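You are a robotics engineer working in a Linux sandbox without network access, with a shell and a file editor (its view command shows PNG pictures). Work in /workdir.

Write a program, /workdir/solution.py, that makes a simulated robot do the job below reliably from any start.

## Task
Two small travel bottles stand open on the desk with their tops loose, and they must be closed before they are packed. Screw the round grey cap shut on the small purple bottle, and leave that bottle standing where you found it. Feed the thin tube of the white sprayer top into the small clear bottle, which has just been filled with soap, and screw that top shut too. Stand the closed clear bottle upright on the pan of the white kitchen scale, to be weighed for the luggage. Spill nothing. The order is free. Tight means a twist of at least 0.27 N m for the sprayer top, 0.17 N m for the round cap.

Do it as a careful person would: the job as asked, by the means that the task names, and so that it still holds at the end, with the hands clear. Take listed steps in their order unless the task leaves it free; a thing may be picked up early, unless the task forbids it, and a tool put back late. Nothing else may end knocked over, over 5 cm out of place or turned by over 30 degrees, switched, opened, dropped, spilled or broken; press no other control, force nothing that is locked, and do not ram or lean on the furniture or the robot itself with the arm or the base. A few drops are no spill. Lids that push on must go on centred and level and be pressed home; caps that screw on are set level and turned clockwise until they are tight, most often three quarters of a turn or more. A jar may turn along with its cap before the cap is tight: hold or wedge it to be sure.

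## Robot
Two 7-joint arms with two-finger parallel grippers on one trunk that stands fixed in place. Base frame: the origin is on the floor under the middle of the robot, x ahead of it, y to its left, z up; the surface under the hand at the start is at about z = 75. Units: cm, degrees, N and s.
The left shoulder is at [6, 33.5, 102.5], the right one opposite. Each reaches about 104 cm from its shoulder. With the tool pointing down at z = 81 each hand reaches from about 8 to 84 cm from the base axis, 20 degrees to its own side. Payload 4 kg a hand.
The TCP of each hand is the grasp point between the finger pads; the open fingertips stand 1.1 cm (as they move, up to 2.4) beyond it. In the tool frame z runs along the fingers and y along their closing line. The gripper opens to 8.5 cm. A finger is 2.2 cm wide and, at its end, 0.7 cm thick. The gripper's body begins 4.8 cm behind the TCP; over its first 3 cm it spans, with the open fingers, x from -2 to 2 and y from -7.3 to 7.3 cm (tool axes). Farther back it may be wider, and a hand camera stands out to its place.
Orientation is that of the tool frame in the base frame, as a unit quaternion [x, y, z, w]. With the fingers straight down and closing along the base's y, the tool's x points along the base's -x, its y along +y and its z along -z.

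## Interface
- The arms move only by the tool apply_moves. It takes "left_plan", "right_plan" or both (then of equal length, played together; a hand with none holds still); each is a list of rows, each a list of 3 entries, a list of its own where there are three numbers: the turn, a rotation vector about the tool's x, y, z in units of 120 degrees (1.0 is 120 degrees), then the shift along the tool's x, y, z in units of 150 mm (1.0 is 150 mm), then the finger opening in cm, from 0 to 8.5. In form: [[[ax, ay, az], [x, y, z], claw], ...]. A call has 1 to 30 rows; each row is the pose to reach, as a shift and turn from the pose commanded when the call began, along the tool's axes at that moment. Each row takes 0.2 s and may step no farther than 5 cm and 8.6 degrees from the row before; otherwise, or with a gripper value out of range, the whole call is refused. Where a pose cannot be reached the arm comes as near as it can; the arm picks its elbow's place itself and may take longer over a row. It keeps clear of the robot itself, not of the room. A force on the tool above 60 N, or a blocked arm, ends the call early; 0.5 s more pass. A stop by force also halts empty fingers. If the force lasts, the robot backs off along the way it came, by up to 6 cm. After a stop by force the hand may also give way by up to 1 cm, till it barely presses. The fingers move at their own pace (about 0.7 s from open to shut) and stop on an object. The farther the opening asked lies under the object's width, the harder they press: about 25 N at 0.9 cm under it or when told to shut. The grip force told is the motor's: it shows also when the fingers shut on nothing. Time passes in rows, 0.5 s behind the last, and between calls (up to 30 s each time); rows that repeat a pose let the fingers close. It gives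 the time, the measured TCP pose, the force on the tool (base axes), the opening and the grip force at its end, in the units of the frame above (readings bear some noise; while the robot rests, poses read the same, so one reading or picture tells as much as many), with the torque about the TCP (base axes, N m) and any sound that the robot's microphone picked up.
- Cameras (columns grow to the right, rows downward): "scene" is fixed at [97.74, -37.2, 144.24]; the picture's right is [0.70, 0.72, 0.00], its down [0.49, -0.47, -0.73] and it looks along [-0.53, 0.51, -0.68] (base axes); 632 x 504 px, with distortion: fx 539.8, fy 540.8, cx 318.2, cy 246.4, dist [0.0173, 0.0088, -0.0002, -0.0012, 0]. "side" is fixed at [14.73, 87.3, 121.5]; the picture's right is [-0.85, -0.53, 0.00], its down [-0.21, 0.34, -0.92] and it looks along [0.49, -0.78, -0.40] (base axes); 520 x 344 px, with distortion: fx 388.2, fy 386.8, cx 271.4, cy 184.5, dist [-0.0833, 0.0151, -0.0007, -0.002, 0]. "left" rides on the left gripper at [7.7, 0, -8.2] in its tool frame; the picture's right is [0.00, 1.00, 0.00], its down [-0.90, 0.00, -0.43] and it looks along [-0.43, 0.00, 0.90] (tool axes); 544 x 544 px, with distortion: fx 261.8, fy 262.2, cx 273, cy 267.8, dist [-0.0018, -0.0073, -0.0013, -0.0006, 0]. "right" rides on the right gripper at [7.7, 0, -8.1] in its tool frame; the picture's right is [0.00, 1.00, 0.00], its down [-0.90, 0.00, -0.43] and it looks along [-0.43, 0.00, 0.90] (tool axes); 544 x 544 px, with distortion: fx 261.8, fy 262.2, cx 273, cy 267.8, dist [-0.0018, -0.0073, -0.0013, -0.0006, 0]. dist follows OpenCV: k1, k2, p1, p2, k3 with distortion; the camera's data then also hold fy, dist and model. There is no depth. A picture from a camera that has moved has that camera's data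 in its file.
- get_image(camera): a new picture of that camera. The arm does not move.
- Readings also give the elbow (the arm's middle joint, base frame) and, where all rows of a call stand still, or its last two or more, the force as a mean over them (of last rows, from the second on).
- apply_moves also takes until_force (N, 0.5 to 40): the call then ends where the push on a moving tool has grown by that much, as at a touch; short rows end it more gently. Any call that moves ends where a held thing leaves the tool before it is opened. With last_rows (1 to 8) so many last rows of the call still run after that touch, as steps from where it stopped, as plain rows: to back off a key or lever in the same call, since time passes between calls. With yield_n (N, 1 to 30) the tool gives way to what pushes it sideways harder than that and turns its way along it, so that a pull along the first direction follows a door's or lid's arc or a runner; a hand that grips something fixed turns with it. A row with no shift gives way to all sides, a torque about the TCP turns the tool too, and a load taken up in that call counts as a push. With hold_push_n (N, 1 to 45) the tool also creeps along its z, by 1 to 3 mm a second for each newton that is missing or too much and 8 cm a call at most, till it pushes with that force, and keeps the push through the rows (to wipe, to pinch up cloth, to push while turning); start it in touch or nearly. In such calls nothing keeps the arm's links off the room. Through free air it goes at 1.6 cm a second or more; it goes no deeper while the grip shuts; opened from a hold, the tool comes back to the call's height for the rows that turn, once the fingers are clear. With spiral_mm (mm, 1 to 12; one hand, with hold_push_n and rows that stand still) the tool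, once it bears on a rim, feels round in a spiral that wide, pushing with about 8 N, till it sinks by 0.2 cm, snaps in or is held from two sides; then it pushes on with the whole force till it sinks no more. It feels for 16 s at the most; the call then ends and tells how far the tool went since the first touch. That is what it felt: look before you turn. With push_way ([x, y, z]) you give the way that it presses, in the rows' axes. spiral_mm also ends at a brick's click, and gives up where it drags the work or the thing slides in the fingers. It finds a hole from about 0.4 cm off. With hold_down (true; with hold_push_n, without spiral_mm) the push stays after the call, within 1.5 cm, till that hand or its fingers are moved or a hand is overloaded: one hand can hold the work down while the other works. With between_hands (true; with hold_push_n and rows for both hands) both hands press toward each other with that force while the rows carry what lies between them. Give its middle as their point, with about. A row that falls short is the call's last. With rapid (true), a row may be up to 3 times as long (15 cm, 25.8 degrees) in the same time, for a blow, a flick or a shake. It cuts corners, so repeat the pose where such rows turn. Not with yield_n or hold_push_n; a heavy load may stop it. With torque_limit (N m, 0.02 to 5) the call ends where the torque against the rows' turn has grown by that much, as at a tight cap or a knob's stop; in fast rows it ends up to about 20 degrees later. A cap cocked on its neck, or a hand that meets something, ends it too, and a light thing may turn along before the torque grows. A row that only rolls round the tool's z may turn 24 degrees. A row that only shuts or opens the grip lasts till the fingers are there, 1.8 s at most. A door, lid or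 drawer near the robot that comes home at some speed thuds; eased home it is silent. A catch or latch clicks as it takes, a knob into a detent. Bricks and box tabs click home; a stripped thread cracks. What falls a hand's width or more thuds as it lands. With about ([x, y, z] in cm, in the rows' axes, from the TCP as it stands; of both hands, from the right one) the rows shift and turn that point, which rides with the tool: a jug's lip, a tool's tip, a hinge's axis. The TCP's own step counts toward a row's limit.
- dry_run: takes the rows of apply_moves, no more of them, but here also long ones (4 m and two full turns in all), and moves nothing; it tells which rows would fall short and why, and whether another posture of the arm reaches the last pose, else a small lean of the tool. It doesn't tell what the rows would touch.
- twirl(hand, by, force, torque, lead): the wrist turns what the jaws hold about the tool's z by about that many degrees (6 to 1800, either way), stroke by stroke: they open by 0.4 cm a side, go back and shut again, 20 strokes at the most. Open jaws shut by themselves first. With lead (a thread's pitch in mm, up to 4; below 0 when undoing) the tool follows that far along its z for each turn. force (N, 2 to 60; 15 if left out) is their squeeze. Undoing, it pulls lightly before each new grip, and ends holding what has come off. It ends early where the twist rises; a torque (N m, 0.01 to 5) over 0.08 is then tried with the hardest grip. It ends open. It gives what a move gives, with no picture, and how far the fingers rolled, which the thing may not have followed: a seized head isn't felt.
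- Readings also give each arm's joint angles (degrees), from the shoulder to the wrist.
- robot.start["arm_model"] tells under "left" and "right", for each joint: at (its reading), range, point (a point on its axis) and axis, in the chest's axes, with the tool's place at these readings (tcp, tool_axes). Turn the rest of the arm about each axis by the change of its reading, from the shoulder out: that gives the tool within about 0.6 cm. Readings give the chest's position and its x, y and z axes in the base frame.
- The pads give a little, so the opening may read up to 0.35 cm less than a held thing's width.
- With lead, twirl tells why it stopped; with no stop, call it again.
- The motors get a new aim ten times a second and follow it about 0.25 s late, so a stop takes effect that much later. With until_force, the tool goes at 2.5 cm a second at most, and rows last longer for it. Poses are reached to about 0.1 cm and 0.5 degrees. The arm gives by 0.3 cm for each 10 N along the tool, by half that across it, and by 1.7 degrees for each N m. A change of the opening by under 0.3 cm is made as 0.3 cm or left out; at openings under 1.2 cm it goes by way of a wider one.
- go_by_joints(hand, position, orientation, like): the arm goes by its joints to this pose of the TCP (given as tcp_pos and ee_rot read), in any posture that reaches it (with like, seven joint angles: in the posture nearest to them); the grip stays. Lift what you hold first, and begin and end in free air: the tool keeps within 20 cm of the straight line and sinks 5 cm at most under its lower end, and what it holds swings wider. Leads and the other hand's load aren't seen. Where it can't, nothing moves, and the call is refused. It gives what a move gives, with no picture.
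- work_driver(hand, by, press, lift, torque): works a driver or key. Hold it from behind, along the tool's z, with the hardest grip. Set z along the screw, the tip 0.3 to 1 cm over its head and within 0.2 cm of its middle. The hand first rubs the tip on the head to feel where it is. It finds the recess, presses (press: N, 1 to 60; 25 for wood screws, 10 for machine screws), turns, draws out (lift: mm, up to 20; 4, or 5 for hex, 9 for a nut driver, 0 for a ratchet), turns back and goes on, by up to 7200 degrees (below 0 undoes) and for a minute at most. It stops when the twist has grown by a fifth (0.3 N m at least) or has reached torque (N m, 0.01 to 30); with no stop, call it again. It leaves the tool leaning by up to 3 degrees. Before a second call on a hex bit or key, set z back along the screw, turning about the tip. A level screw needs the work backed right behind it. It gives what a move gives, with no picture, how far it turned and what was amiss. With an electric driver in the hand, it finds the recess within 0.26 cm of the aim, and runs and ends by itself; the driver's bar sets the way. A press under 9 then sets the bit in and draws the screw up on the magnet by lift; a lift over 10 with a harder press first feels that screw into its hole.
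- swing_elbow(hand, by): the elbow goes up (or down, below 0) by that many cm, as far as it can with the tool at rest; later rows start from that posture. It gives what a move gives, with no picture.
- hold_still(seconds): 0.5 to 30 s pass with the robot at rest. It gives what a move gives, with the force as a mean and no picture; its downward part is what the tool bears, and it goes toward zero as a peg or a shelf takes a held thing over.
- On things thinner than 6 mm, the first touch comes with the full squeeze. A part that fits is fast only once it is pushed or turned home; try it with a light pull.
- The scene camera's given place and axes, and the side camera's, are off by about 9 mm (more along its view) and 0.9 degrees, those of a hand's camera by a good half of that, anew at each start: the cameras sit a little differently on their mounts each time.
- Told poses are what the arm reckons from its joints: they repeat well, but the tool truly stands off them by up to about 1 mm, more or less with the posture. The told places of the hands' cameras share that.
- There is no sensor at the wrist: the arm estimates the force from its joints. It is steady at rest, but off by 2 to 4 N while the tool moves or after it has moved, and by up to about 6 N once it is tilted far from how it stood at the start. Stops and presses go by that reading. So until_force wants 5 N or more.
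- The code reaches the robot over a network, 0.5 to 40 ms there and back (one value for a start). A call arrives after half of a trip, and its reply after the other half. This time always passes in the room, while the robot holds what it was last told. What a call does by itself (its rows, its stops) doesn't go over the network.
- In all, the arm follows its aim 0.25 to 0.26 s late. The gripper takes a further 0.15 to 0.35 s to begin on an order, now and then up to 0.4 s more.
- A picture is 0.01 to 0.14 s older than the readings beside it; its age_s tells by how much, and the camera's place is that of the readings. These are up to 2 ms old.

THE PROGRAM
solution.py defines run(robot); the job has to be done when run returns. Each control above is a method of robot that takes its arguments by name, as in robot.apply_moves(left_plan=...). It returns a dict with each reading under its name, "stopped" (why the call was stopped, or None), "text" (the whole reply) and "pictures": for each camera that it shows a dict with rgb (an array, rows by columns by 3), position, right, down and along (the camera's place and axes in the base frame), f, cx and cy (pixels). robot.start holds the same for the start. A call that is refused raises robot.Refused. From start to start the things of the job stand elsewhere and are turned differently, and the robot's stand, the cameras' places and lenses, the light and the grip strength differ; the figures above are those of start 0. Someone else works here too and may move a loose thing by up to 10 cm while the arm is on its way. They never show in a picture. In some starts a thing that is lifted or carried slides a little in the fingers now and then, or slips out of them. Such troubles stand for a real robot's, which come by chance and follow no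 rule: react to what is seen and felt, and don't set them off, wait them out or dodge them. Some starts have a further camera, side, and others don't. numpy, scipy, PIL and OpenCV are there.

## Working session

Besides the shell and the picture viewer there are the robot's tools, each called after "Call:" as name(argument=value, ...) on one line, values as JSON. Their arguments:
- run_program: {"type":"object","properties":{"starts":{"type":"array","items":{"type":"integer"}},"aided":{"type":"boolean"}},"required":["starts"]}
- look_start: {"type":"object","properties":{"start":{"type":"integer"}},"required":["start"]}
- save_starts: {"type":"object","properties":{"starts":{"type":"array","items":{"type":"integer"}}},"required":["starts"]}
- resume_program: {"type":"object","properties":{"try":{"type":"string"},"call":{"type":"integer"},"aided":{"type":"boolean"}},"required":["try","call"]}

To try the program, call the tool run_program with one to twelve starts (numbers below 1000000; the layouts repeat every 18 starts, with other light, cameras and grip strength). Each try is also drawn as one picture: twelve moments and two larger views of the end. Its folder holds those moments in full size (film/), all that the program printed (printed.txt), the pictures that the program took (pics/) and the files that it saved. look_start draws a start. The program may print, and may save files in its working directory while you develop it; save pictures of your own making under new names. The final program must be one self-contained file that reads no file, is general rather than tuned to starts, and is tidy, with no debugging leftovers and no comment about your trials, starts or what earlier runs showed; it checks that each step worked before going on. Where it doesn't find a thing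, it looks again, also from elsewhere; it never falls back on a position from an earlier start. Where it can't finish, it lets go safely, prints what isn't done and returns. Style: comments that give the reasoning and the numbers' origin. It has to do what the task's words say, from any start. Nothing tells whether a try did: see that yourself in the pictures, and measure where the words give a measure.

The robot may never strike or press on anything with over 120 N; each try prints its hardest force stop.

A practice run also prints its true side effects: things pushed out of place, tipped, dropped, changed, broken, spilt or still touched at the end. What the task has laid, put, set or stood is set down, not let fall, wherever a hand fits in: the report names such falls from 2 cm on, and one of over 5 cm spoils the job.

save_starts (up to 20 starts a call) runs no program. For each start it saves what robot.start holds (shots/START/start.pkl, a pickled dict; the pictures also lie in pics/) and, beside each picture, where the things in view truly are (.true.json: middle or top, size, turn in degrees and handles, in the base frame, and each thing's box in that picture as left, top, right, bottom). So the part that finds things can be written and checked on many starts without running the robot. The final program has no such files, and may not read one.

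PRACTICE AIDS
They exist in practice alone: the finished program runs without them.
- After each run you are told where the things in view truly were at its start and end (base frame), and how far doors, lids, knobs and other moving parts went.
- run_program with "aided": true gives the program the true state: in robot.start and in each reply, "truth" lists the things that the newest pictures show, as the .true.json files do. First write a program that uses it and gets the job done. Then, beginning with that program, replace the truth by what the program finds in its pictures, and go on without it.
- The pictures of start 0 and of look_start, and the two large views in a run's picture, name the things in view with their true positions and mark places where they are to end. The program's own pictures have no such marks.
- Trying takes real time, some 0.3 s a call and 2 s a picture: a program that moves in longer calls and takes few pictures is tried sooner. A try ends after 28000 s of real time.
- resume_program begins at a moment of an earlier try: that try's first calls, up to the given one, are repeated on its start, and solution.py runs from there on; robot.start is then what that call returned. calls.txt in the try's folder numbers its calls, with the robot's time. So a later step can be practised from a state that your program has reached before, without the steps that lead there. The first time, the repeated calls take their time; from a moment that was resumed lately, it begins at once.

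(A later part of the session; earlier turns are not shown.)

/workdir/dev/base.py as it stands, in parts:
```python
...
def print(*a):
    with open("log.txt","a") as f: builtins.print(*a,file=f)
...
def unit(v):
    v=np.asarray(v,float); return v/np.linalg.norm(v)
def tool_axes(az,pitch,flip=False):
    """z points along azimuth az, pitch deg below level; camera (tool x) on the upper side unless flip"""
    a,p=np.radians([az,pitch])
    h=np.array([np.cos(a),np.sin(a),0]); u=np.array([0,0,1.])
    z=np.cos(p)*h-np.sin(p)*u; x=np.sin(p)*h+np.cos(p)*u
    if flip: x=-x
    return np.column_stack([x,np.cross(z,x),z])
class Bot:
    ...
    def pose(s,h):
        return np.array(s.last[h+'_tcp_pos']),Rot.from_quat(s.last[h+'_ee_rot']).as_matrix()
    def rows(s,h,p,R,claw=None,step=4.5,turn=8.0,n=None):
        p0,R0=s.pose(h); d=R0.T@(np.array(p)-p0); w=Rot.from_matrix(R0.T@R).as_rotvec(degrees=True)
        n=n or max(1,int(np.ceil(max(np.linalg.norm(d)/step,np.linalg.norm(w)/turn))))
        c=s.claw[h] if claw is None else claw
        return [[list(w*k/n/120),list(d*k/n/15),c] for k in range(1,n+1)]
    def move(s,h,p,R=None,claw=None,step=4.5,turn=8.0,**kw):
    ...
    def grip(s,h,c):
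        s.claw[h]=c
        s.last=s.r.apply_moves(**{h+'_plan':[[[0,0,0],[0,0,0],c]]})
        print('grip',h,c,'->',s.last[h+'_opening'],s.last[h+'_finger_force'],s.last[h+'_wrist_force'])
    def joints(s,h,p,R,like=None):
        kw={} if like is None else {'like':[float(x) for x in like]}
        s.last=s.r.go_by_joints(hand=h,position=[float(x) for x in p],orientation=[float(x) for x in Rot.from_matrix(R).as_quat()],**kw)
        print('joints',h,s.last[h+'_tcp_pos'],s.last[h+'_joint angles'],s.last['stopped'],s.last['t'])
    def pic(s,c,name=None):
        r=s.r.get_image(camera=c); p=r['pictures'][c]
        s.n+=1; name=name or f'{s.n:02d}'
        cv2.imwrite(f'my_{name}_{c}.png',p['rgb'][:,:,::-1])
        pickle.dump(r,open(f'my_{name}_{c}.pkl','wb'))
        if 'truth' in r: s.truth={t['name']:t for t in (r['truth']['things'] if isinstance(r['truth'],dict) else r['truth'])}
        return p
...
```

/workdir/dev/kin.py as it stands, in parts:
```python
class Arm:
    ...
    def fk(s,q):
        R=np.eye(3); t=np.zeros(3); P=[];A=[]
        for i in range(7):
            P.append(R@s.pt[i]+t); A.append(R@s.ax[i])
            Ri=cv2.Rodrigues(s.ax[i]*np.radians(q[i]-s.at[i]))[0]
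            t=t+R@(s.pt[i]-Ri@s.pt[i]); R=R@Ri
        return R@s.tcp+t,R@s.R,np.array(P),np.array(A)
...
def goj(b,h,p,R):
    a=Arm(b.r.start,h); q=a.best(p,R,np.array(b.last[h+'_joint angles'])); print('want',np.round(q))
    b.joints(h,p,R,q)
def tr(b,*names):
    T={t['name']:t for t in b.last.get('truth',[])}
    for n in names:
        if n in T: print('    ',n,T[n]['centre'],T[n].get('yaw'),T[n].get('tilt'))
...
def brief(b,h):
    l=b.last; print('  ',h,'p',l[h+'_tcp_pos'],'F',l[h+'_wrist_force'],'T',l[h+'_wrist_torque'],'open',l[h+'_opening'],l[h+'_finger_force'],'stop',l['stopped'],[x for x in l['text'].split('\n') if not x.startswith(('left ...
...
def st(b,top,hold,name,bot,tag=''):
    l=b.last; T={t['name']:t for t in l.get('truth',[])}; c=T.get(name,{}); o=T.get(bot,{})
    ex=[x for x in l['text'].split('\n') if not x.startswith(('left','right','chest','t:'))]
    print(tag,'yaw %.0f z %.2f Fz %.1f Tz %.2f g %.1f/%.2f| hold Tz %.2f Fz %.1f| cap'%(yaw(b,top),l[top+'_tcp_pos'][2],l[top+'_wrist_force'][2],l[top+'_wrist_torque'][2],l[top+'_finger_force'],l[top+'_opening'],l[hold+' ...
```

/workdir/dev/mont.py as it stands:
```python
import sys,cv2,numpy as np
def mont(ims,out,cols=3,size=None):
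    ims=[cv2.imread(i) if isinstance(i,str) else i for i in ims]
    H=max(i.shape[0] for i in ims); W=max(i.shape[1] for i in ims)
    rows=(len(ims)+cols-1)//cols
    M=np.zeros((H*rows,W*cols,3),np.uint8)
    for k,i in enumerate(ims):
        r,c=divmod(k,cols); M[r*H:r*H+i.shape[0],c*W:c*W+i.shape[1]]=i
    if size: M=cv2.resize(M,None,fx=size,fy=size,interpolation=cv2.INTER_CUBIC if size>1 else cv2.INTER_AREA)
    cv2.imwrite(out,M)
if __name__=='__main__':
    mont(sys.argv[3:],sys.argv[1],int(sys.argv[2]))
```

Call:
resume_program(try="runs/005_start0", call=28, aided=true)

```text
start 0: the program ran to its end; ended at 109 s after 47 calls; force stops 0; side effects: cooling is still touched; cooling/cap is still touched; picture: runs/006_start0/film.png
truly, at the start (base frame, cm): cooling lotion bottle middle [61.6, 26.1, 78.7], turned -15.0 degrees; travel spray bottle middle [71.3, -15.9, 78.9], turned -140.0 degrees; kitchen scale pan top [59.8, 47.2, 76.8], turned -90.0 degrees; round cap middle [52.0, -7.0, 76.5], turned -90.0 degrees; clear sprayer hood middle [66.5, -2.1, 76.1], turned -24.0 degrees; sprayer button middle [66.5, -2.2, 76.1], slid to -0.0 (shut 0.0, open 0.4); sprayer top middle [69.1, 1.7, 76.6], turned -24.0 degrees; kitchen scale tare button middle [49.4, 41.7, 76.9], slid to -0.0 (shut 0.0, open 0.2)
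truly, at the end (base frame, cm): cooling lotion bottle middle [61.6, 26.1, 78.8], turned -30.0 degrees; travel spray bottle middle [71.3, -15.9, 78.9], turned -140.0 degrees; kitchen scale pan top [59.8, 47.2, 76.8], turned -90.0 degrees; round cap middle [61.6, 26.2, 82.9], turned -5.0 degrees; kitchen scale tare button middle [49.4, 41.7, 76.9], slid to -0.0 (shut 0.0, open 0.2); kitchen scale middle [58.0, 47.2, 75.9], turned -90.0 degrees; crumpled tissue middle [82.2, 31.9, 75.7], its own corners [[75.5, 33.2, 76.0], [80.8, 25.4, 75.8], [88.8, 29.9, 75.6], [85.3, 38.6, 75.5]], 74% lying open; sprayer top middle [69.1, 1.7, 76.6], turned -24.0 degrees; sprayer button middle [66.5, -2.2, 76.1], slid to -0.0 (shut 0.0, open 0.4); clear sprayer hood middle [66.5, -2.1, 76.1], turned -24.0 degrees; right desk drawer middle [59.0, -0.3, 64.9], slid to 0.0 (shut 0.0, open 35.0); hair tie middle [88.5, 41.5, 75.2]; tissue middle [80.8, 52.9, 75.4], its own corners [[76.0, 62.9, 75.0], [72.9, 44.3, 75.4], [78.8, 51.2, 76.1], [89.7, 60.4, 75.1]], 85% lying open; USB plug middle [96.6, 24.6, 75.8], turned 82.0 degrees; leather pouch middle [95.3, 9.8, 78.9]; left desk drawer middle [59.0, 64.6, 64.9], slid to 0.0 (shut 0.0, open 35.0)
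truly, parts that move: sprayer button slides from 0 (shut) to 4 (open) mm: -0 at the start, -0 to -0 on the way, -0 at the end; kitchen scale tare button slides from 0 (shut) to 2 (open) mm: -0 at the start, -0 to -0 on the way, -0 at the end; right desk drawer slides from 0 (shut) to 350 (open) mm: 0 at the start, 0 to 0 on the way, 0 at the end; hand soap pump slides from 0 (shut) to 13 (open) mm: -0 at the start, -0 to -0 on the way, -0 at the end; left desk drawer slides from 0 (shut) to 350 (open) mm: 0 at the start, 0 to 0 on the way, 0 at the end
```

```bash
cd /workdir; cut -c1-260 $(ls -d runs/* | tail -1)/log.txt
```

```text
 yaw 87 z 84.99 Fz 1.6 Tz 0.15 g 20.2/3.04| hold Tz -0.28 Fz 0.9| cap [61.6, 26.1, 83.2] 10.0 0 bot -15.0 taken
turn yaw 47 z 84.95 Fz 4.7 Tz 0.17 g 20.1/3.04| hold Tz -0.34 Fz 1.1| cap [61.6, 26.1, 83.2] -30.0 0 bot -15.0 
turn yaw 7 z 84.94 Fz 6.4 Tz 0.25 g 20.4/3.04| hold Tz -0.30 Fz 0.4| cap [61.6, 26.1, 83.1] -70.0 0 bot -15.0 
open yaw 7 z 84.95 Fz 1.7 Tz 0.20 g 0.0/4.19| hold Tz -0.39 Fz 0.9| cap [61.6, 26.1, 83.1] -70.0 0 bot -15.0 
shut yaw 87 z 84.68 Fz 1.0 Tz -0.03 g 25.0/3.04| hold Tz -0.29 Fz 1.0| cap [61.6, 26.1, 83.1] -70.0 0 bot -15.0 
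turn yaw 47 z 84.62 Fz 3.6 Tz 0.23 g 24.7/3.04| hold Tz -0.33 Fz 0.7| cap [61.6, 26.1, 83.1] -110.0 0 bot -15.0 
turn yaw 7 z 84.58 Fz 4.5 Tz 0.14 g 24.8/3.04| hold Tz -0.35 Fz 0.1| cap [61.6, 26.1, 83.1] -150.0 0 bot -15.0 
open yaw 7 z 84.58 Fz 0.3 Tz 0.12 g 0.1/4.16| hold Tz -0.31 Fz 0.0| cap [61.6, 26.1, 83.1] -150.0 0 bot -15.0 
shut yaw 87 z 84.35 Fz 0.0 Tz -0.09 g 25.1/3.07| hold Tz -0.34 Fz 0.2| cap [61.6, 26.1, 83.1] -150.0 0 bot -15.0 
turn yaw 47 z 84.32 Fz 6.4 Tz 0.08 g 24.8/3.07| hold Tz -0.25 Fz 0.1| cap [61.6, 26.1, 83.0] 170.0 0 bot -15.0 
turn yaw 7 z 84.29 Fz 6.3 Tz 0.10 g 24.7/3.07| hold Tz -0.29 Fz 0.0| cap [61.6, 26.1, 83.0] 130.0 0 bot -15.0 
open yaw 7 z 84.30 Fz 1.8 Tz 0.09 g 0.0/4.19| hold Tz -0.24 Fz 0.3| cap [61.6, 26.1, 83.0] 130.0 0 bot -15.0 
shut yaw 87 z 83.97 Fz 1.1 Tz 0.16 g 24.7/3.07| hold Tz -0.23 Fz 0.1| cap [61.6, 26.1, 83.0] 130.0 0 bot -15.0 
turn yaw 47 z 83.95 Fz 4.4 Tz 0.31 g 25.2/3.07| hold Tz -0.24 Fz -0.2| cap [61.6, 26.1, 83.0] 90.0 0 bot -15.0 
turn yaw 7 z 83.91 Fz 2.9 Tz 0.13 g 24.9/3.07| hold Tz -0.02 Fz -1.3| cap [61.6, 26.1, 82.9] 50.0 0 bot -15.0 
open yaw 7 z 83.69 Fz -0.1 Tz 0.04 g 0.1/4.19| hold Tz 0.02 Fz -0.6| cap [61.6, 26.1, 82.9] 50.0 0 bot -15.0 
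shut yaw 87 z 83.68 Fz 2.0 Tz 0.24 g 24.9/3.14| hold Tz -0.01 Fz -0.3| cap [61.6, 26.1, 82.9] 50.0 0 bot -15.0 
turn yaw 47 z 83.64 Fz 3.8 Tz 0.48 g 25.0/3.14| hold Tz -0.35 Fz -0.1| cap [61.6, 26.1, 82.9] 10.0 0 bot -16.0 
turn yaw 7 z 83.57 Fz 4.1 Tz 0.54 g 25.0/3.07| hold Tz -0.62 Fz 1.5| cap [61.5, 26.1, 82.9] -2.0 0 bot -27.0 
open yaw 7 z 83.33 Fz 1.2 Tz 0.17 g 0.0/4.19| hold Tz -0.50 Fz 0.4| cap [61.6, 26.1, 82.9] -1.0 0 bot -26.0 
shut yaw 87 z 83.33 Fz 0.2 Tz 0.11 g 25.0/3.07| hold Tz -0.42 Fz 0.5| cap [61.6, 26.1, 82.9] -1.0 0 bot -26.0 
turn yaw 48 z 83.34 Fz 6.4 Tz 0.62 g 24.8/3.01| hold Tz -1.16 Fz 0.9| cap [61.5, 26.1, 82.9] -3.0 0 bot -28.0 
turn yaw 8 z 83.28 Fz 4.0 Tz 0.44 g 24.4/3.07| hold Tz -0.68 Fz 1.0| cap [61.7, 26.1, 82.9] -4.0 0 bot -28.0 
open yaw 8 z 83.28 Fz -1.3 Tz 0.11 g 0.1/4.16| hold Tz -0.31 Fz 1.4| cap [61.6, 26.1, 82.9] -3.0 0 bot -28.0 
shut yaw 86 z 83.13 Fz 3.0 Tz 0.24 g 25.0/3.07| hold Tz -0.29 Fz 2.9| cap [61.6, 26.1, 82.9] -3.0 0 bot -28.0 
turn yaw 47 z 83.11 Fz 5.8 Tz 0.63 g 25.0/3.01| hold Tz -0.53 Fz 0.3| cap [61.6, 26.1, 82.9] -4.0 0 bot -29.0 
turn yaw 7 z 83.10 Fz 3.2 Tz 0.51 g 24.1/3.07| hold Tz -0.61 Fz 2.0| cap [61.4, 26.1, 82.9] -4.0 0 bot -29.0 
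open yaw 8 z 83.10 Fz 0.5 Tz 0.12 g 0.0/4.16| hold Tz -0.35 Fz 0.6| cap [61.6, 26.1, 82.9] -3.0 0 bot -28.0 
shut yaw 85 z 83.13 Fz 6.8 Tz 0.12 g 24.9/3.07| hold Tz -0.07 Fz 1.0| cap [61.6, 26.1, 82.9] -3.0 0 bot -28.0 
turn yaw 46 z 83.19 Fz 3.9 Tz 0.61 g 24.0/3.01| hold Tz -0.86 Fz 1.5| cap [61.7, 26.2, 82.9] -5.0 1 bot -30.0 
turn yaw 6 z 83.13 Fz 6.2 Tz 0.58 g 24.6/3.07| hold Tz -0.72 Fz 0.7| cap [61.8, 26.1, 82.9] -5.0 1 bot -30.0 
open yaw 7 z 83.17 Fz -0.2 Tz 0.14 g 0.0/4.16| hold Tz -0.10 Fz 1.6| cap [61.5, 26.1, 82.9] -4.0 1 bot -29.0 
shut yaw 86 z 83.10 Fz 4.4 Tz -0.01 g 25.4/3.07| hold Tz -0.14 Fz 0.5| cap [61.6, 26.1, 82.9] -4.0 0 bot -29.0 
turn yaw 46 z 83.16 Fz 7.1 Tz 0.65 g 25.1/3.04| hold Tz -0.58 Fz -0.7| cap [61.7, 26.2, 82.9] -6.0 1 bot -30.0 
turn yaw 6 z 83.16 Fz 5.5 Tz 0.55 g 24.7/3.07| hold Tz -0.81 Fz 0.3| cap [61.9, 26.1, 82.9] -7.0 2 bot -31.0 
open yaw 7 z 83.18 Fz 1.9 Tz 0.17 g 0.1/4.16| hold Tz -0.06 Fz 2.2| cap [61.6, 26.2, 82.9] -5.0 1 bot -30.0 
shut yaw 85 z 83.14 Fz 3.1 Tz 0.17 g 24.9/3.07| hold Tz -0.37 Fz 1.6| cap [61.6, 26.2, 82.9] -5.0 1 bot -30.0 
```

```bash
cd /workdir && cat > dev/e5.py <<'E'
def run(robot):
    b=Bot(robot); S=lambda t='':st(b,'right','left','sprayer top','travel spray bottle',t)
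    B=np.array([71.3,-15.9,75]); W=np.array([58,-18,75.])
    a=unit([0.56,0.82,0.12]); hood=np.array([66.5,-2.1,76.1]); col=hood+1.75*a
    b.joints('right',[40,-45,105],tool_axes(30,70))
    az=-28; Rh=tool_axes(az,20); off=np.array([0,0,3.8])-1.0*Rh[:,2]
    goj(b,'left',B+off-8*Rh[:,2]+[0,0,12],Rh)
    b.move('left',B+off-5*Rh[:,2]+[0,0,1],claw=6.5); b.pic('left','pre')
    b.move('left',B+off,step=1.5); b.pic('left','at')
    b.grip('left',0); b.pic('left','held'); tr(b,'travel spray bottle')
    b.move('left',B+off+[0,0,3],step=1.5)
    Rh=tool_axes(-60,20); off=np.array([0,0,3.8])-1.0*Rh[:,2]
    b.move('left',W+off+[0,0,3],Rh,step=2); tr(b,'travel spray bottle')
    b.move('left',W+off+[0,0,-.5],Rh,step=.3,until_force=6); brief(b,'left'); tr(b,'travel spray bottle')
    b.grip('left',6.5); b.move('left',W+off-3*Rh[:,2]+[0,0,3]); b.move('left',W+off+[-10,10,20]); tr(b,'travel spray bottle')
    saz=np.degrees(np.arctan2(a[1],a[0])); Rs=tool_axes(saz,45)
    corner=np.array([col[0],col[1],75.25]); g=corner-Rs@[-1.1,0,2.25]
    goj(b,'right',g+[0,0,15],Rs)
    b.move('right',g+[0,0,4],claw=5); b.pic('right','sprpre')
    b.move('right',g,step=1); b.pic('right','sprat'); b.grip('right',0); b.pic('right','sprheld'); tr(b,'sprayer top','clear sprayer hood'); brief(b,'right')
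    p,R=b.pose('right'); at=R.T@a; ct=R.T@(col-p); print('in tool',at,ct)
    b.move('right',g+[0,0,15]); tr(b,'sprayer top','clear sprayer hood'); b.pic('right','sprup')
    # tube down, camera below
    Ri=tool_axes(60,np.degrees(np.arctan2(at[2],at[0])),flip=True); print(Ri@at)
    goj(b,'right',W+[0,-8,28]-Ri@ct,Ri); tr(b,'sprayer top','clear sprayer hood')
    b.move('left',W+off-4*Rh[:,2]+[0,0,1]); b.move('left',W+off,step=1.5); b.grip('left',0); tr(b,'travel spray bottle')
    b.move('right',W+[0,0,19]-Ri@ct)
    b.move('right',W+[0,0,16]-Ri@ct); b.pic('right','tip'); b.pic('left','tip'); b.pic('scene','tip'); tr(b,'sprayer top','clear sprayer hood','travel spray bottle')
    b.move('right',W+[0,0,10]-Ri@ct,step=.5,until_force=6); b.pic('right','in'); b.pic('left','in'); brief(b,'right'); tr(b,'sprayer top','clear sprayer hood','travel spray bottle')
    b.move('right',W+[0,0,7]-Ri@ct,step=.15,until_force=5); b.pic('right','on'); b.pic('left','on'); brief(b,'right'); tr(b,'sprayer top','clear sprayer hood','travel spray bottle')
    b.grip('right',5); tr(b,'sprayer top','clear sprayer hood'); b.pic('right','let'); b.pic('left','let')
    b.move('right',b.pose('right')[0]-8*Ri[:,2]); b.move('right',W+[-5,-10,28])
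    R0=tool_axes(-60+40,90)
    goj(b,'right',W+[0,0,25],R0); b.move('right',W+[0,0,15],claw=4.5); b.pic('right','above'); tr(b,'sprayer top','clear sprayer hood')
E
cat dev/base.py dev/kin.py dev/e5.py > solution.py
```

```text
(no output)
```

Call:
run_program(starts=[0], aided=true)

```text
start 0: the program crashed; ended at 35 s after 24 calls; force stops 0; side effects: travel/cap is still touched; picture: runs/007_start0/film.png
truly, at the start (base frame, cm): cooling lotion bottle middle [61.6, 26.1, 78.7], turned -15.0 degrees; travel spray bottle middle [71.3, -15.9, 78.9], turned -140.0 degrees; kitchen scale pan top [59.8, 47.2, 76.8], turned -90.0 degrees; round cap middle [52.0, -7.0, 76.5], turned -90.0 degrees; clear sprayer hood middle [66.5, -2.1, 76.1], turned -24.0 degrees; sprayer button middle [66.5, -2.2, 76.1], slid to -0.0 (shut 0.0, open 0.4); sprayer top middle [69.1, 1.7, 76.6], turned -24.0 degrees; kitchen scale tare button middle [49.4, 41.7, 76.9], slid to -0.0 (shut 0.0, open 0.2)
truly, at the end (base frame, cm): cooling lotion bottle middle [61.6, 26.1, 78.7], turned -15.0 degrees; travel spray bottle middle [58.1, -18.0, 78.9], turned -168.0 degrees; kitchen scale pan top [59.8, 47.2, 76.8], turned -90.0 degrees; sprayer top middle [69.1, 1.6, 91.7], turned -29.0 degrees; sprayer button middle [66.4, -2.2, 91.2], slid to -0.0 (shut 0.0, open 0.4); clear sprayer hood middle [66.5, -2.1, 91.2], turned -29.0 degrees; round cap middle [51.9, -6.9, 76.5], turned -90.0 degrees; pointed cap middle [92.6, -6.5, 84.1], turned -90.0 degrees; right desk drawer middle [59.0, -0.3, 64.9], slid to 0.0 (shut 0.0, open 35.0); saline bottle middle [92.6, -6.5, 78.7], turned -90.0 degrees; hand soap pump middle [92.6, -18.6, 93.7], slid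 to -0.0 (shut 0.0, open 1.3); hand soap bottle collar middle [93.4, -19.3, 83.6], turned -132.0 degrees; leather pouch middle [95.3, 9.8, 78.9]; hand soap bottle middle [93.4, -19.3, 82.8], turned -132.0 degrees; crumpled tissue middle [82.2, 31.9, 75.7], its own corners [[75.5, 33.2, 76.0], [80.8, 25.4, 75.8], [88.8, 29.9, 75.6], [85.3, 38.6, 75.5]], 74% lying open; USB plug middle [96.6, 24.6, 75.8], turned 82.0 degrees
truly, parts that move: sprayer button slides from 0 (shut) to 4 (open) mm: -0 at the start, -0 to -0 on the way, -0 at the end; kitchen scale tare button slides from 0 (shut) to 2 (open) mm: -0 at the start, -0 to -0 on the way, -0 at the end; hand soap pump slides from 0 (shut) to 13 (open) mm: -0 at the start, -0 to -0 on the way, -0 at the end; right desk drawer slides from 0 (shut) to 350 (open) mm: 0 at the start, 0 to 0 on the way, 0 at the end
Traceback (most recent call last):
  File "solution.py", line 139, in run
    goj(b,'right',W+[0,-8,28]-Ri@ct,Ri); tr(b,'sprayer top','clear sprayer hood')
    ~~~^^^^^^^^^^^^^^^^^^^^^^^^^^^^^^^^
  File "solution.py", line 101, in goj
    b.joints(h,p,R,q)
    ~~~~~~~~^^^^^^^^^
  File "solution.py", line 42, in joints
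    s.last=s.r.go_by_joints(hand=h,position=[float(x) for x in p],orientation=[float(x) for x in Rot.from_matrix(R).as_quat()],**kw)
           ~~~~~~~~~~~~~~~~^^^^^^^^^^^^^^^^^^^^^^^^^^^^^^^^^^^^^^^^^^^^^^^^^^^^^^^^^^^^^^^^^^^^^^^^^^^^^^^^^^^^^^^^^^^^^^^^^^^^^^^^^
Refused: it found no way there; nothing moved
```

```bash
cd /workdir; cut -c1-200 $(ls -d runs/* | tail -1)/log.txt
```

```text
joints right [40.0, -44.99, 104.98] [-23.5, 0.4, 11.8, 109.1, -20.5, 63.2, 73.5] None 4.2
want [ 39.  46.  -7. 106. -24. -45.  17.]
joints left [63.83, -11.88, 93.83] [38.9, 45.7, -7.5, 106.1, -24.4, -44.7, 17.6] None 12.1
move left [ 66.3 -13.3  81.9] err 0.19 stop None F [-2.5, 0.8, -0.4] q [38.5, 62.6, -7.1, 98.2, -18.9, -53.3, 13.0] t 13.2
move left [ 70.5 -15.5  79.1] err 0.12 stop None F [-2.7, 1.7, 2.2] q [37.9, 68.3, -6.2, 87.4, -18.2, -47.8, 13.8] t 14.7
grip left 0 -> 2.75 24.7 [-2.9, 1.6, 2.4]
     travel spray bottle [71.4, -15.8, 78.9] -139.0 0
move left [ 70.5 -15.5  82.1] err 0.07 stop None F [-2.7, 0.8, -0.2] q [38.2, 64.6, -6.0, 88.7, -19.5, -45.5, 14.7] t 17.6
move left [ 57.5 -17.2  82.1] err 0.06 stop None F [0.5, 0.9, 4.2] q [24.0, 62.1, -14.6, 104.2, 28.1, -51.1, 5.0] t 19.5
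     travel spray bottle [58.1, -18.0, 81.9] -171.0 0
move left [ 57.5 -17.2  78.6] err 0.96 stop stopped in row 12 (left hand): the force on the tool changed by as much as was asked; the commanded pose now lies on the row's line, as far along as the too
   left p [57.61, -17.21, 79.6] F [-0.1, 1.4, 4.2] T [0.37, 0.38, -0.03] open 2.75 25.3 stop stopped in row 12 (left hand): the force on the tool changed by as much as was asked; the commanded pose no
     travel spray bottle [58.1, -18.0, 79.4] -171.0 1
grip left 6.5 -> 6.56 0.0 [0.1, 1.2, 4.5]
move left [ 56.1 -14.7  83.2] err 0.14 stop None F [0.1, 0.9, 1.9] q [22.1, 60.0, -14.7, 109.8, 28.6, -54.2, 6.2] t 24.6
move left [47.5 -7.2 99.1] err 0.10 stop None F [-0.4, 2.1, 2.9] q [13.3, 30.9, -20.6, 131.1, 31.1, -48.0, -1.1] t 26.3
     travel spray bottle [58.1, -18.0, 78.9] -168.0 0
want [ -2.  43. -29.  91. -33.  17.  71.]
joints right [67.02, -1.28, 92.67] [-1.1, 42.9, -27.7, 90.5, -34.0, 17.3, 71.5] None 29.4
move right [67.  -1.3 81.6] err 0.06 stop None F [0.4, 2.9, 0.9] q [-6.7, 57.9, -37.8, 93.6, -30.8, 2.3, 79.9] t 30.6
move right [67.  -1.3 77.6] err 0.15 stop None F [1.0, 3.1, 1.2] q [-7.7, 63.9, -40.0, 93.1, -28.0, -1.8, 81.4] t 32.1
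grip right 0 -> 2.43 24.9 [0.7, 4.2, 1.1]
     sprayer top [69.2, 1.6, 76.5] -29.0 95
     clear sprayer hood [66.5, -2.2, 76.1] -29.0 95
   right p [67.08, -1.4, 77.54] F [0.7, 4.2, 1.1] T [-0.35, -0.09, -0.24] open 2.43 24.9 stop None []
in tool [ 0.78753075 -0.00089031  0.61627472] [-0.27969792 -0.08560886  1.45845469]
move right [67.  -1.3 92.6] err 0.04 stop None F [1.7, 3.8, 0.3] q [-2.1, 43.3, -29.3, 90.6, -30.9, 16.7, 69.0] t 34.9
     sprayer top [69.1, 1.6, 91.7] -29.0 95
     clear sprayer hood [66.4, -2.1, 91.2] -29.0 95
[ 7.71034489e-04 -4.45156970e-04 -9.99999604e-01]
want [-45.  27. -33. 102. -48.  51. -74.]
```

```bash
cd /workdir && cat > dev/e6.py <<'E'
def run(robot):
    import json
    b=Bot(robot); b.claw={'left':6.5,'right':0}; S=lambda t='':st(b,'right','left','sprayer top','travel spray bottle',t)
    robot.start.setdefault('arm_model',pickle.load(open('/workdir/shots/0/start.pkl','rb'))['arm_model'])
    W=np.array([58.1,-18,75.])
    Rh=tool_axes(-60,20); off=np.array([0,0,3.8])-1.0*Rh[:,2]
    at=np.array([0.766,0,0.643]); ct=np.array([-0.28,0,1.46])
    b.move('left',[40,15,100])
    Ri=tool_axes(60,np.degrees(np.arctan2(at[2],at[0])),flip=True); print(Ri@at)
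    goj(b,'right',W+[0,-8,22]-Ri@ct,Ri); tr(b,'sprayer top','clear sprayer hood')
    b.move('left',W+off-8*Rh[:,2]+[0,0,6]);b.move('left',W+off-4*Rh[:,2]+[0,0,1]); b.move('left',W+off,step=1.5); b.grip('left',0); tr(b,'travel spray bottle')
    b.move('right',W+[0,0,19]-Ri@ct)
    b.move('right',W+[0,0,16]-Ri@ct); b.pic('right','tip'); b.pic('left','tip'); b.pic('scene','tip'); tr(b,'sprayer top','clear sprayer hood','travel spray bottle')
    b.move('right',W+[0,0,10]-Ri@ct,step=.5,until_force=10); b.pic('right','in'); b.pic('left','in'); brief(b,'right'); tr(b,'sprayer top','clear sprayer hood','travel spray bottle')
    b.move('right',W+[0,0,7]-Ri@ct,step=.15,until_force=8); b.pic('right','on'); b.pic('left','on'); brief(b,'right'); tr(b,'sprayer top','clear sprayer hood','travel spray bottle')
    b.grip('right',5); tr(b,'sprayer top','clear sprayer hood'); b.pic('right','let'); b.pic('left','let')
    b.move('right',b.pose('right')[0]-8*Ri[:,2]); b.move('right',W+[-5,-10,25])
    R0=tool_axes(-60+40,90)
    goj(b,'right',W+[0,0,22],R0); b.move('right',W+[0,0,15],claw=4.5); b.pic('right','above'); tr(b,'sprayer top','clear sprayer hood')
E
cat dev/base.py dev/kin.py dev/e6.py > solution.py
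```

```text
(no output)
```

Call:
resume_program(try="runs/007_start0", call=23, aided=true)

```text
start 0: the program crashed; ended at 39 s after 2 calls; force stops 0; side effects: travel/cap is still touched; picture: runs/008_start0/film.png
truly, at the start (base frame, cm): cooling lotion bottle middle [61.6, 26.1, 78.7], turned -15.0 degrees; travel spray bottle middle [71.3, -15.9, 78.9], turned -140.0 degrees; kitchen scale pan top [59.8, 47.2, 76.8], turned -90.0 degrees; round cap middle [52.0, -7.0, 76.5], turned -90.0 degrees; clear sprayer hood middle [66.5, -2.1, 76.1], turned -24.0 degrees; sprayer button middle [66.5, -2.2, 76.1], slid to -0.0 (shut 0.0, open 0.4); sprayer top middle [69.1, 1.7, 76.6], turned -24.0 degrees; kitchen scale tare button middle [49.4, 41.7, 76.9], slid to -0.0 (shut 0.0, open 0.2)
truly, at the end (base frame, cm): cooling lotion bottle middle [61.6, 26.1, 78.7], turned -15.0 degrees; travel spray bottle middle [58.1, -18.0, 78.9], turned -168.0 degrees; kitchen scale pan top [59.8, 47.2, 76.8], turned -90.0 degrees; sprayer top middle [69.1, 1.6, 91.6], turned -29.0 degrees; sprayer button middle [66.4, -2.2, 91.2], slid to -0.0 (shut 0.0, open 0.4); clear sprayer hood middle [66.4, -2.1, 91.2], turned -29.0 degrees; round cap middle [51.9, -6.9, 76.5], turned -90.0 degrees; pointed cap middle [92.6, -6.5, 84.1], turned -90.0 degrees; right desk drawer middle [59.0, -0.3, 64.9], slid to 0.0 (shut 0.0, open 35.0); saline bottle middle [92.6, -6.5, 78.7], turned -90.0 degrees; hand soap pump middle [92.6, -18.6, 93.7], slid to -0.0 (shut 0.0, open 1.3); hand soap bottle collar middle [93.4, -19.3, 83.6], turned -132.0 degrees; leather pouch middle [95.3, 9.8, 78.9]; hand soap bottle middle [93.4, -19.3, 82.8], turned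 -132.0 degrees; crumpled tissue middle [82.2, 31.9, 75.7], its own corners [[75.5, 33.2, 76.0], [80.8, 25.4, 75.8], [88.8, 29.9, 75.6], [85.3, 38.6, 75.5]], 74% lying open; kitchen scale tare button middle [49.4, 41.7, 76.9], slid to -0.0 (shut 0.0, open 0.2)
truly, parts that move: sprayer button slides from 0 (shut) to 4 (open) mm: -0 at the start, -0 to -0 on the way, -0 at the end; kitchen scale tare button slides from 0 (shut) to 2 (open) mm: -0 at the start, -0 to -0 on the way, -0 at the end; hand soap pump slides from 0 (shut) to 13 (open) mm: -0 at the start, -0 to -0 on the way, -0 at the end; right desk drawer slides from 0 (shut) to 350 (open) mm: 0 at the start, 0 to 0 on the way, 0 at the end
Traceback (most recent call last):
  File "solution.py", line 124, in run
    goj(b,'right',W+[0,-8,22]-Ri@ct,Ri); tr(b,'sprayer top','clear sprayer hood')
    ~~~^^^^^^^^^^^^^^^^^^^^^^^^^^^^^^^^
  File "solution.py", line 101, in goj
    b.joints(h,p,R,q)
    ~~~~~~~~^^^^^^^^^
  File "solution.py", line 42, in joints
    s.last=s.r.go_by_joints(hand=h,position=[float(x) for x in p],orientation=[float(x) for x in Rot.from_matrix(R).as_quat()],**kw)
           ~~~~~~~~~~~~~~~~^^^^^^^^^^^^^^^^^^^^^^^^^^^^^^^^^^^^^^^^^^^^^^^^^^^^^^^^^^^^^^^^^^^^^^^^^^^^^^^^^^^^^^^^^^^^^^^^^^^^^^^^^
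Refused: it found no way there; nothing moved
```

```bash
cd /workdir; cut -c1-160 $(ls -d runs/* | tail -1)/log.txt
```

```text
move left [ 40  15 100] err 6.88 stop None F [-0.2, -0.3, 1.4] q [-51.3, 54.0, -79.3, 145.2, 11.4, -26.8, 51.6] t 38.8
[-9.08758093e-18 -1.57078488e-17 -1.00010249e+00]
want [-48.  35. -40. 105. -43.  41. -73.]
```

```bash
cd /workdir && python3 - <<'E'
s=open('dev/e6.py').read()
s=s.replace("b.move('left',[40,15,100])","b.move('left',[48,3,100])")
s=s.replace("""    goj(b,'right',W+[0,-8,22]-Ri@ct,Ri); tr(b,'sprayer top','clear sprayer hood')
""","""    P=W+[0,-8,22]-Ri@ct
    print(robot.dry_run(right_plan=b.rows('right',P,Ri))['text'])
    for nm,f in [('high',lambda:goj(b,'right',P+[0,0,8],Ri)),('nolike',lambda:b.joints('right',P,Ri)),('rows',lambda:b.move('right',P,Ri))]:
        try: f(); print(nm,'ok'); break
        except robot.Refused as e: print(nm,e)
    b.move('right',P,Ri)
""")
open('dev/e6.py','w').write(s)
E
cat dev/base.py dev/kin.py dev/e6.py > solution.py
```

```text
(no output)
```

Call:
resume_program(try="runs/007_start0", call=23, aided=true)

```text
start 0: the program ran to its end; ended at 69 s after 28 calls; force stops 0; side effects: travel is still touched; picture: runs/009_start0/film.png
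truly, at the start (base frame, cm): cooling lotion bottle middle [61.6, 26.1, 78.7], turned -15.0 degrees; travel spray bottle middle [71.3, -15.9, 78.9], turned -140.0 degrees; kitchen scale pan top [59.8, 47.2, 76.8], turned -90.0 degrees; round cap middle [52.0, -7.0, 76.5], turned -90.0 degrees; clear sprayer hood middle [66.5, -2.1, 76.1], turned -24.0 degrees; sprayer button middle [66.5, -2.2, 76.1], slid to -0.0 (shut 0.0, open 0.4); sprayer top middle [69.1, 1.7, 76.6], turned -24.0 degrees; kitchen scale tare button middle [49.4, 41.7, 76.9], slid to -0.0 (shut 0.0, open 0.2)
truly, at the end (base frame, cm): cooling lotion bottle middle [61.6, 26.1, 78.7], turned -15.0 degrees; travel spray bottle middle [58.2, -18.0, 78.9], turned -168.0 degrees; kitchen scale pan top [59.8, 47.2, 76.8], turned -90.0 degrees; sprayer top middle [58.2, -18.0, 80.2], turned 98.0 degrees; clear sprayer hood middle [58.2, -18.0, 84.8], turned 98.0 degrees; sprayer button middle [58.2, -18.0, 84.9], slid to -0.0 (shut 0.0, open 0.4); round cap middle [51.9, -7.0, 76.5], turned -90.0 degrees; right desk drawer middle [59.0, -0.3, 64.9], slid to 0.0 (shut 0.0, open 35.0); hand soap pump middle [92.6, -18.6, 93.7], slid to -0.0 (shut 0.0, open 1.3); hand soap bottle collar middle [93.4, -19.3, 83.6], turned -132.0 degrees; hand soap bottle middle [93.4, -19.3, 82.8], turned -132.0 degrees; saline bottle middle [92.6, -6.5, 78.7], turned -90.0 degrees; pointed cap middle [92.6, -6.5, 84.1], turned -90.0 degrees
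truly, parts that move: sprayer button slides from 0 (shut) to 4 (open) mm: -0 at the start, -0 to -0 on the way, -0 at the end; kitchen scale tare button slides from 0 (shut) to 2 (open) mm: -0 at the start, -0 to -0 on the way, -0 at the end; right desk drawer slides from 0 (shut) to 350 (open) mm: 0 at the start, 0 to 0 on the way, 0 at the end; hand soap pump slides from 0 (shut) to 13 (open) mm: -0 at the start, -0 to -0 on the way, -0 at the end
```

```bash
cd /workdir; cut -c1-190 $(ls -d runs/* | tail -1)/log.txt
```

```text
move left [ 48   3 100] err 0.05 stop None F [-2.0, -0.4, 3.1] q [-4.7, 27.3, -18.7, 135.9, 54.0, -52.2, -10.1] t 36.1
[-9.08758093e-18 -1.57078488e-17 -1.00010249e+00]
every row is in reach
want [-35.  23. -20.  99. -50.  58. -76.]
high it found no way there; nothing moved
joints right [57.45, -27.15, 97.74] [1.9, 30.1, 32.0, 107.6, -73.8, 71.1, -50.4] None 45.3
nolike ok
move right [ 57.5 -27.1  97.7] err 0.06 stop None F [1.4, 3.0, 1.0] q [2.0, 30.4, 32.0, 106.8, -73.2, 71.5, -51.3] t 46.0
move left [ 53.9 -10.7  87.9] err 0.04 stop None F [0.2, 3.2, 2.7] q [17.2, 52.2, -16.2, 118.7, 31.0, -54.7, 5.9] t 47.7
move left [ 55.8 -13.9  81.5] err 0.04 stop None F [-1.7, 1.9, 3.4] q [20.7, 62.4, -15.3, 110.3, 29.3, -56.2, 8.2] t 48.6
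move left [ 57.6 -17.2  79.1] err 0.46 stop None F [-0.5, 3.3, 11.1] q [23.3, 65.5, -15.6, 102.6, 28.1, -51.4, 7.0] t 49.7
grip left 0 -> 2.72 24.8 [-1.5, 2.0, 11.6]
     travel spray bottle [58.2, -18.0, 78.9] -168.0 0
move right [ 57.5 -19.1  94.7] err 0.07 stop None F [0.5, 2.7, 1.1] q [9.9, 31.0, 27.5, 112.6, -81.6, 61.5, -49.0] t 52.2
move right [ 57.5 -19.1  91.7] err 0.04 stop None F [1.8, 2.3, 0.9] q [9.6, 34.8, 27.4, 114.1, -85.7, 61.8, -43.2] t 52.9
     sprayer top [58.1, -17.9, 88.3] 98.0 1
     clear sprayer hood [58.2, -17.9, 92.9] 98.0 1
     travel spray bottle [58.2, -18.0, 78.9] -168.0 0
move right [ 57.5 -19.1  85.7] err 0.05 stop None F [1.2, 2.3, 2.4] q [7.5, 42.5, 24.8, 115.7, -93.1, 61.7, -33.0] t 56.1
   right p [57.46, -19.14, 85.77] F [1.2, 2.3, 2.4] T [-0.24, -0.05, 0.02] open 2.43 25.3 stop None []
     sprayer top [58.1, -18.0, 82.3] 97.0 1
     clear sprayer hood [58.2, -18.0, 86.9] 97.0 1
     travel spray bottle [58.2, -18.0, 78.9] -168.0 0
move right [ 57.5 -19.1  82.7] err 0.92 stop stopped in row 20 (right hand): the force on the tool changed by as much as was asked; the commanded pose now lies on the row's line, as far alon
   right p [57.5, -19.2, 83.64] F [0.4, 2.1, 0.6] T [0.19, -0.34, 0.08] open 2.43 25.0 stop stopped in row 20 (right hand): the force on the tool changed by as much as was asked; the command
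     sprayer top [58.2, -18.0, 80.2] 97.0 1
     clear sprayer hood [58.2, -18.0, 84.8] 97.0 1
     travel spray bottle [58.2, -18.0, 78.9] -168.0 0
grip right 5 -> 4.99 0.0 [1.4, 2.4, 1.5]
     sprayer top [58.2, -18.0, 80.2] 97.0 0
     clear sprayer hood [58.2, -18.0, 84.8] 97.0 0
move right [ 54.5 -24.5  88.8] err 0.23 stop None F [2.5, 4.5, 0.4] q [1.3, 37.5, 27.6, 118.8, -84.8, 65.6, -32.2] t 62.8
move right [ 53.1 -28.  100. ] err 0.22 stop None F [1.3, 3.3, -0.3] q [0.0, 23.7, 32.1, 111.9, -68.6, 71.6, -51.3] t 63.9
want [ 25.  35.  17.  72. -10.  74. -29.]
joints right [58.07, -17.96, 96.97] [24.9, 35.1, 16.2, 72.4, -9.5, 73.7, -28.7] None 67.7
move right [ 58.1 -18.   90. ] err 0.04 stop None F [-0.3, -0.7, 0.4] q [24.5, 38.9, 15.1, 79.0, -10.5, 63.5, -27.7] t 68.7
     sprayer top [58.2, -18.0, 80.2] 98.0 0
     clear sprayer hood [58.2, -18.0, 84.8] 98.0 0
```

```bash
cd /workdir/runs/009_start0; python3 ../../dev/mont.py /tmp/a.png 3 my_tip_right.png my_tip_left.png my_on_right.png my_let_left.png my_above_right.png ../007_start0/my_sprheld_right.png
cd /workdir; cat > /tmp/t.py <<'E'
exec(open('dev/base.py').read()+open('dev/kin.py').read()); import builtins; print=builtins.print
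s=pickle.load(open('shots/0/start.pkl','rb')); a=Arm(s,'right')
q0=np.array([-2.1, 43.3, -29.3, 90.6, -30.9, 16.7, 69.0])
for q1 in ([-48.,35,-40,105,-43,41,-73],[-35,23,-20,99,-50,58,-76],[1.9, 30.1, 32.0, 107.6, -73.8, 71.1, -50.4]):
    for t in np.linspace(0,1,5):
        p,R,P,A=a.fk(q0+t*(np.array(q1)-q0)); print(np.round(p),np.round(P[3]),np.round(P[5]))
    print()
E
python3 /tmp/t.py
```

```text
[67. -1. 93.] [ 35. -35. 133.] [ 55. -19. 114.]
[ 66. -10.  93.] [ 33. -40. 134.] [ 54. -28. 115.]
[ 64. -17.  94.] [ 30. -45. 135.] [ 53. -35. 116.]
[ 61. -23.  96.] [ 26. -48. 136.] [ 50. -42. 117.]
[ 58. -28.  98.] [ 21. -51. 137.] [ 46. -48. 117.]

[67. -1. 93.] [ 35. -35. 133.] [ 55. -19. 114.]
[ 66. -10.  95.] [ 31. -38. 136.] [ 54. -27. 117.]
[ 64. -17.  98.] [ 27. -41. 138.] [ 53. -35. 120.]
[ 61. -23. 101.] [ 23. -42. 140.] [ 50. -42. 123.]
[ 57. -27. 105.] [ 19. -43. 141.] [ 46. -48. 125.]

[67. -1. 93.] [ 35. -35. 133.] [ 55. -19. 114.]
[ 63. -10.  88.] [ 33. -34. 135.] [ 55. -26. 113.]
[ 60. -17.  88.] [ 31. -34. 136.] [ 53. -34. 114.]
[ 58. -22.  92.] [ 29. -33. 137.] [ 50. -41. 115.]
[ 57. -27.  98.] [ 27. -33. 139.] [ 45. -48. 118.]
```

View /tmp/a.png

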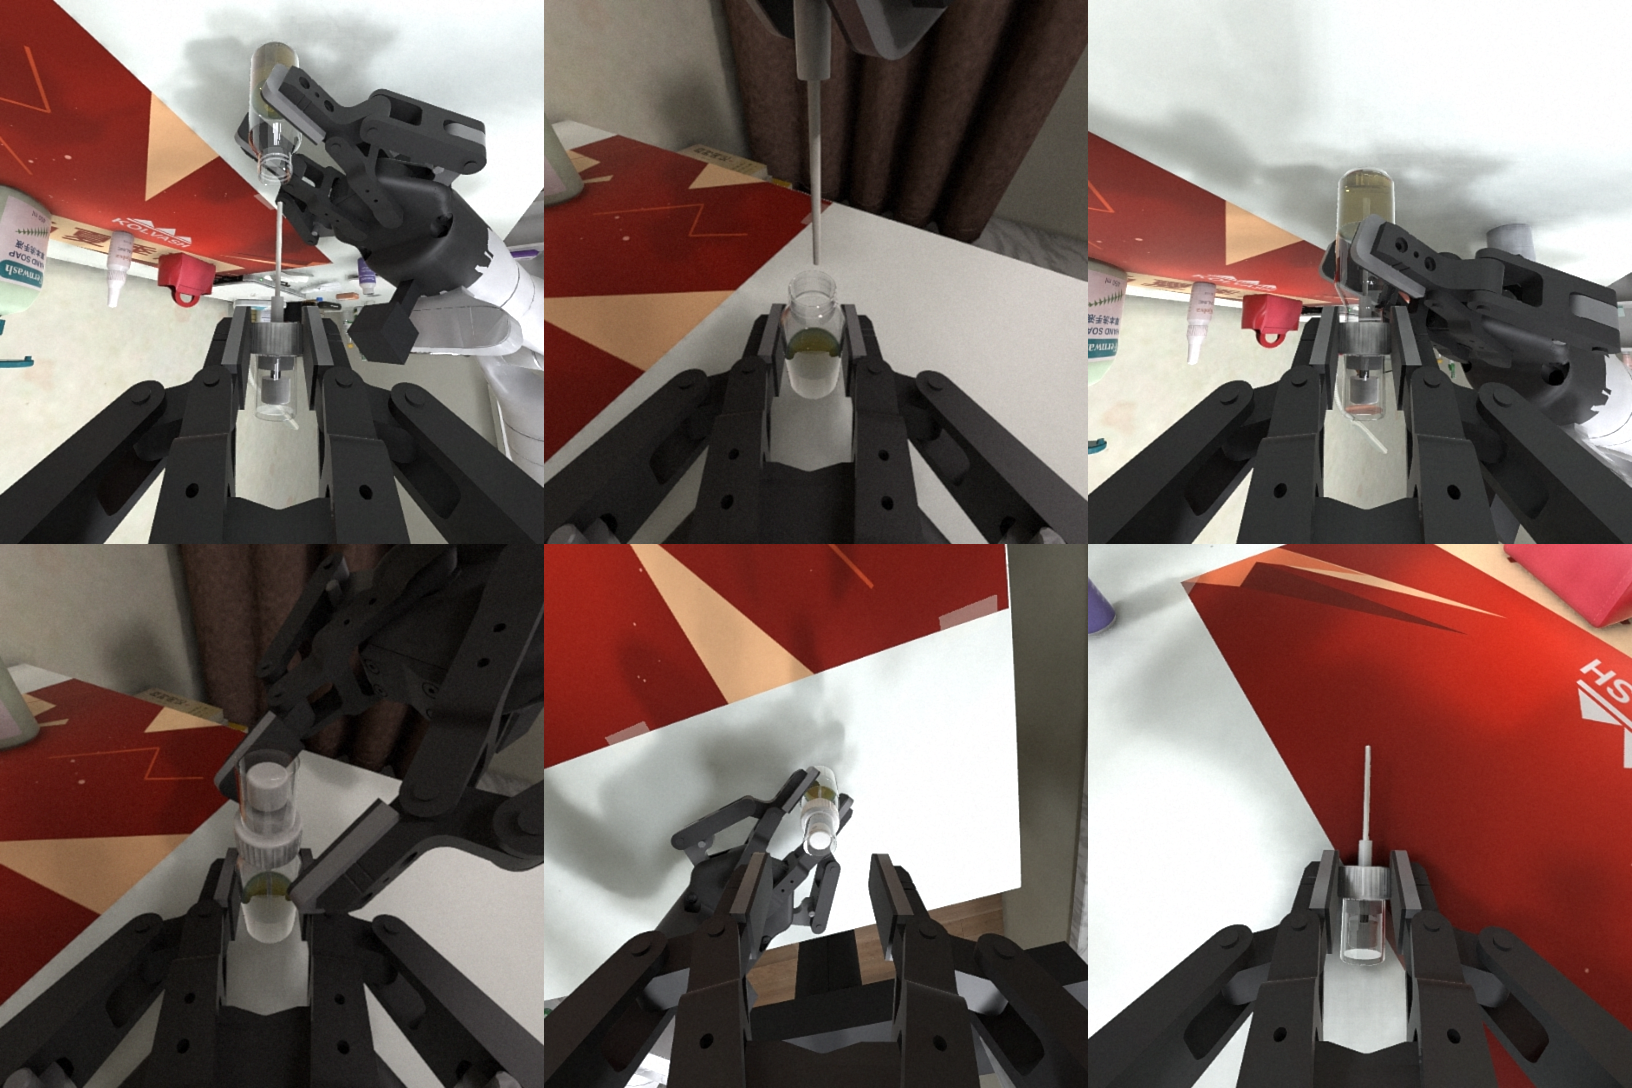

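```bash
cd /workdir && tail -2 runs/009_start0/calls.txt; cat > dev/e7.py <<'E'
def run(robot):
    b=Bot(robot); b.claw={'left':0,'right':4.5}; S=lambda t='':st(b,'right','left','sprayer top','travel spray bottle',t)
    W=np.array([58.15,-18,75.]); R0=tool_axes(-60+40,90)
    g=W+[0,0,7.3+2.25]
    b.move('right',g,R0,claw=3.6,step=1); b.pic('right','g0');b.pic('left','g0')
    b.grip('right',0); S('shut'); b.pic('right','g1');b.pic('left','g1')
    for k in range(6):
        rows=[[[0,0,10*(i+1)/120],[0,0,0],0] for i in range(8)]
        b.last=robot.apply_moves(right_plan=rows,hold_push_n=5); S('turn')
        b.last=robot.apply_moves(right_plan=[[[0,0,0],[0,0,0],3.6]]); S('open'); b.claw['right']=3.6
        g[2]-=0.06
        b.last=robot.apply_moves(right_plan=b.rows('right',g,R0,turn=20))
        b.last=robot.apply_moves(right_plan=[[[0,0,0],[0,0,0],0]]); S('shut')
        b.pic('left','s%d'%k)
    b.last=robot.twirl(hand='right',by=40,force=60,torque=0.4,lead=3); S('twirl'); print(b.last['text'])
    b.pic('right','done'); b.pic('left','done')
    b.move('right',W+[0,0,25],claw=4); b.grip('left',6.5)
    b.move('right',[45,-25,105],tool_axes(-20,90))
    b.move('right',[45,-25,105],tool_axes(-70,50));b.pic('right','room1')
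    b.move('right',[58,-25,105],tool_axes(-70,50));b.pic('right','room2')
E
cat dev/base.py dev/kin.py dev/e7.py > solution.py
```

```text
49 68.7 s apply_moves
50 68.7 s get_image
```

Call:
resume_program(try="runs/009_start0", call=50, aided=true)

```text
start 0: the program ran to its end; ended at 130 s after 46 calls; force stops 0; side effects: none; picture: runs/010_start0/film.png
truly, at the start (base frame, cm): cooling lotion bottle middle [61.6, 26.1, 78.7], turned -15.0 degrees; travel spray bottle middle [71.3, -15.9, 78.9], turned -140.0 degrees; kitchen scale pan top [59.8, 47.2, 76.8], turned -90.0 degrees; round cap middle [52.0, -7.0, 76.5], turned -90.0 degrees; clear sprayer hood middle [66.5, -2.1, 76.1], turned -24.0 degrees; sprayer button middle [66.5, -2.2, 76.1], slid to -0.0 (shut 0.0, open 0.4); sprayer top middle [69.1, 1.7, 76.6], turned -24.0 degrees; kitchen scale tare button middle [49.4, 41.7, 76.9], slid to -0.0 (shut 0.0, open 0.2)
truly, at the end (base frame, cm): cooling lotion bottle middle [61.6, 26.1, 78.7], turned -15.0 degrees; travel spray bottle middle [58.1, -18.0, 78.9], turned -168.0 degrees; kitchen scale pan top [59.8, 47.2, 76.8], turned -90.0 degrees; sprayer top middle [58.1, -18.0, 79.8], turned -63.0 degrees; sprayer button middle [58.1, -18.0, 84.5], slid to -0.0 (shut 0.0, open 0.4); clear sprayer hood middle [58.1, -18.0, 84.4], turned -63.0 degrees; round cap middle [51.9, -7.0, 76.5], turned -90.0 degrees; right desk drawer middle [59.0, -0.3, 64.9], slid to 0.0 (shut 0.0, open 35.0); hand soap bottle middle [93.4, -19.3, 82.8], turned -132.0 degrees; saline bottle middle [92.6, -6.5, 78.7], turned -90.0 degrees; hand soap bottle collar middle [93.4, -19.3, 83.6], turned -132.0 degrees; pointed cap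 middle [92.6, -6.5, 84.1], turned -90.0 degrees; hand soap pump middle [92.6, -18.6, 93.7], slid to -0.0 (shut 0.0, open 1.3)
truly, parts that move: sprayer button slides from 0 (shut) to 4 (open) mm: -0 at the start, -0 to -0 on the way, -0 at the end; kitchen scale tare button slides from 0 (shut) to 2 (open) mm: -0 at the start, -0 to -0 on the way, -0 at the end; right desk drawer slides from 0 (shut) to 350 (open) mm: 0 at the start, 0 to 0 on the way, 0 at the end; hand soap pump slides from 0 (shut) to 13 (open) mm: -0 at the start, -0 to -0 on the way, -0 at the end
```

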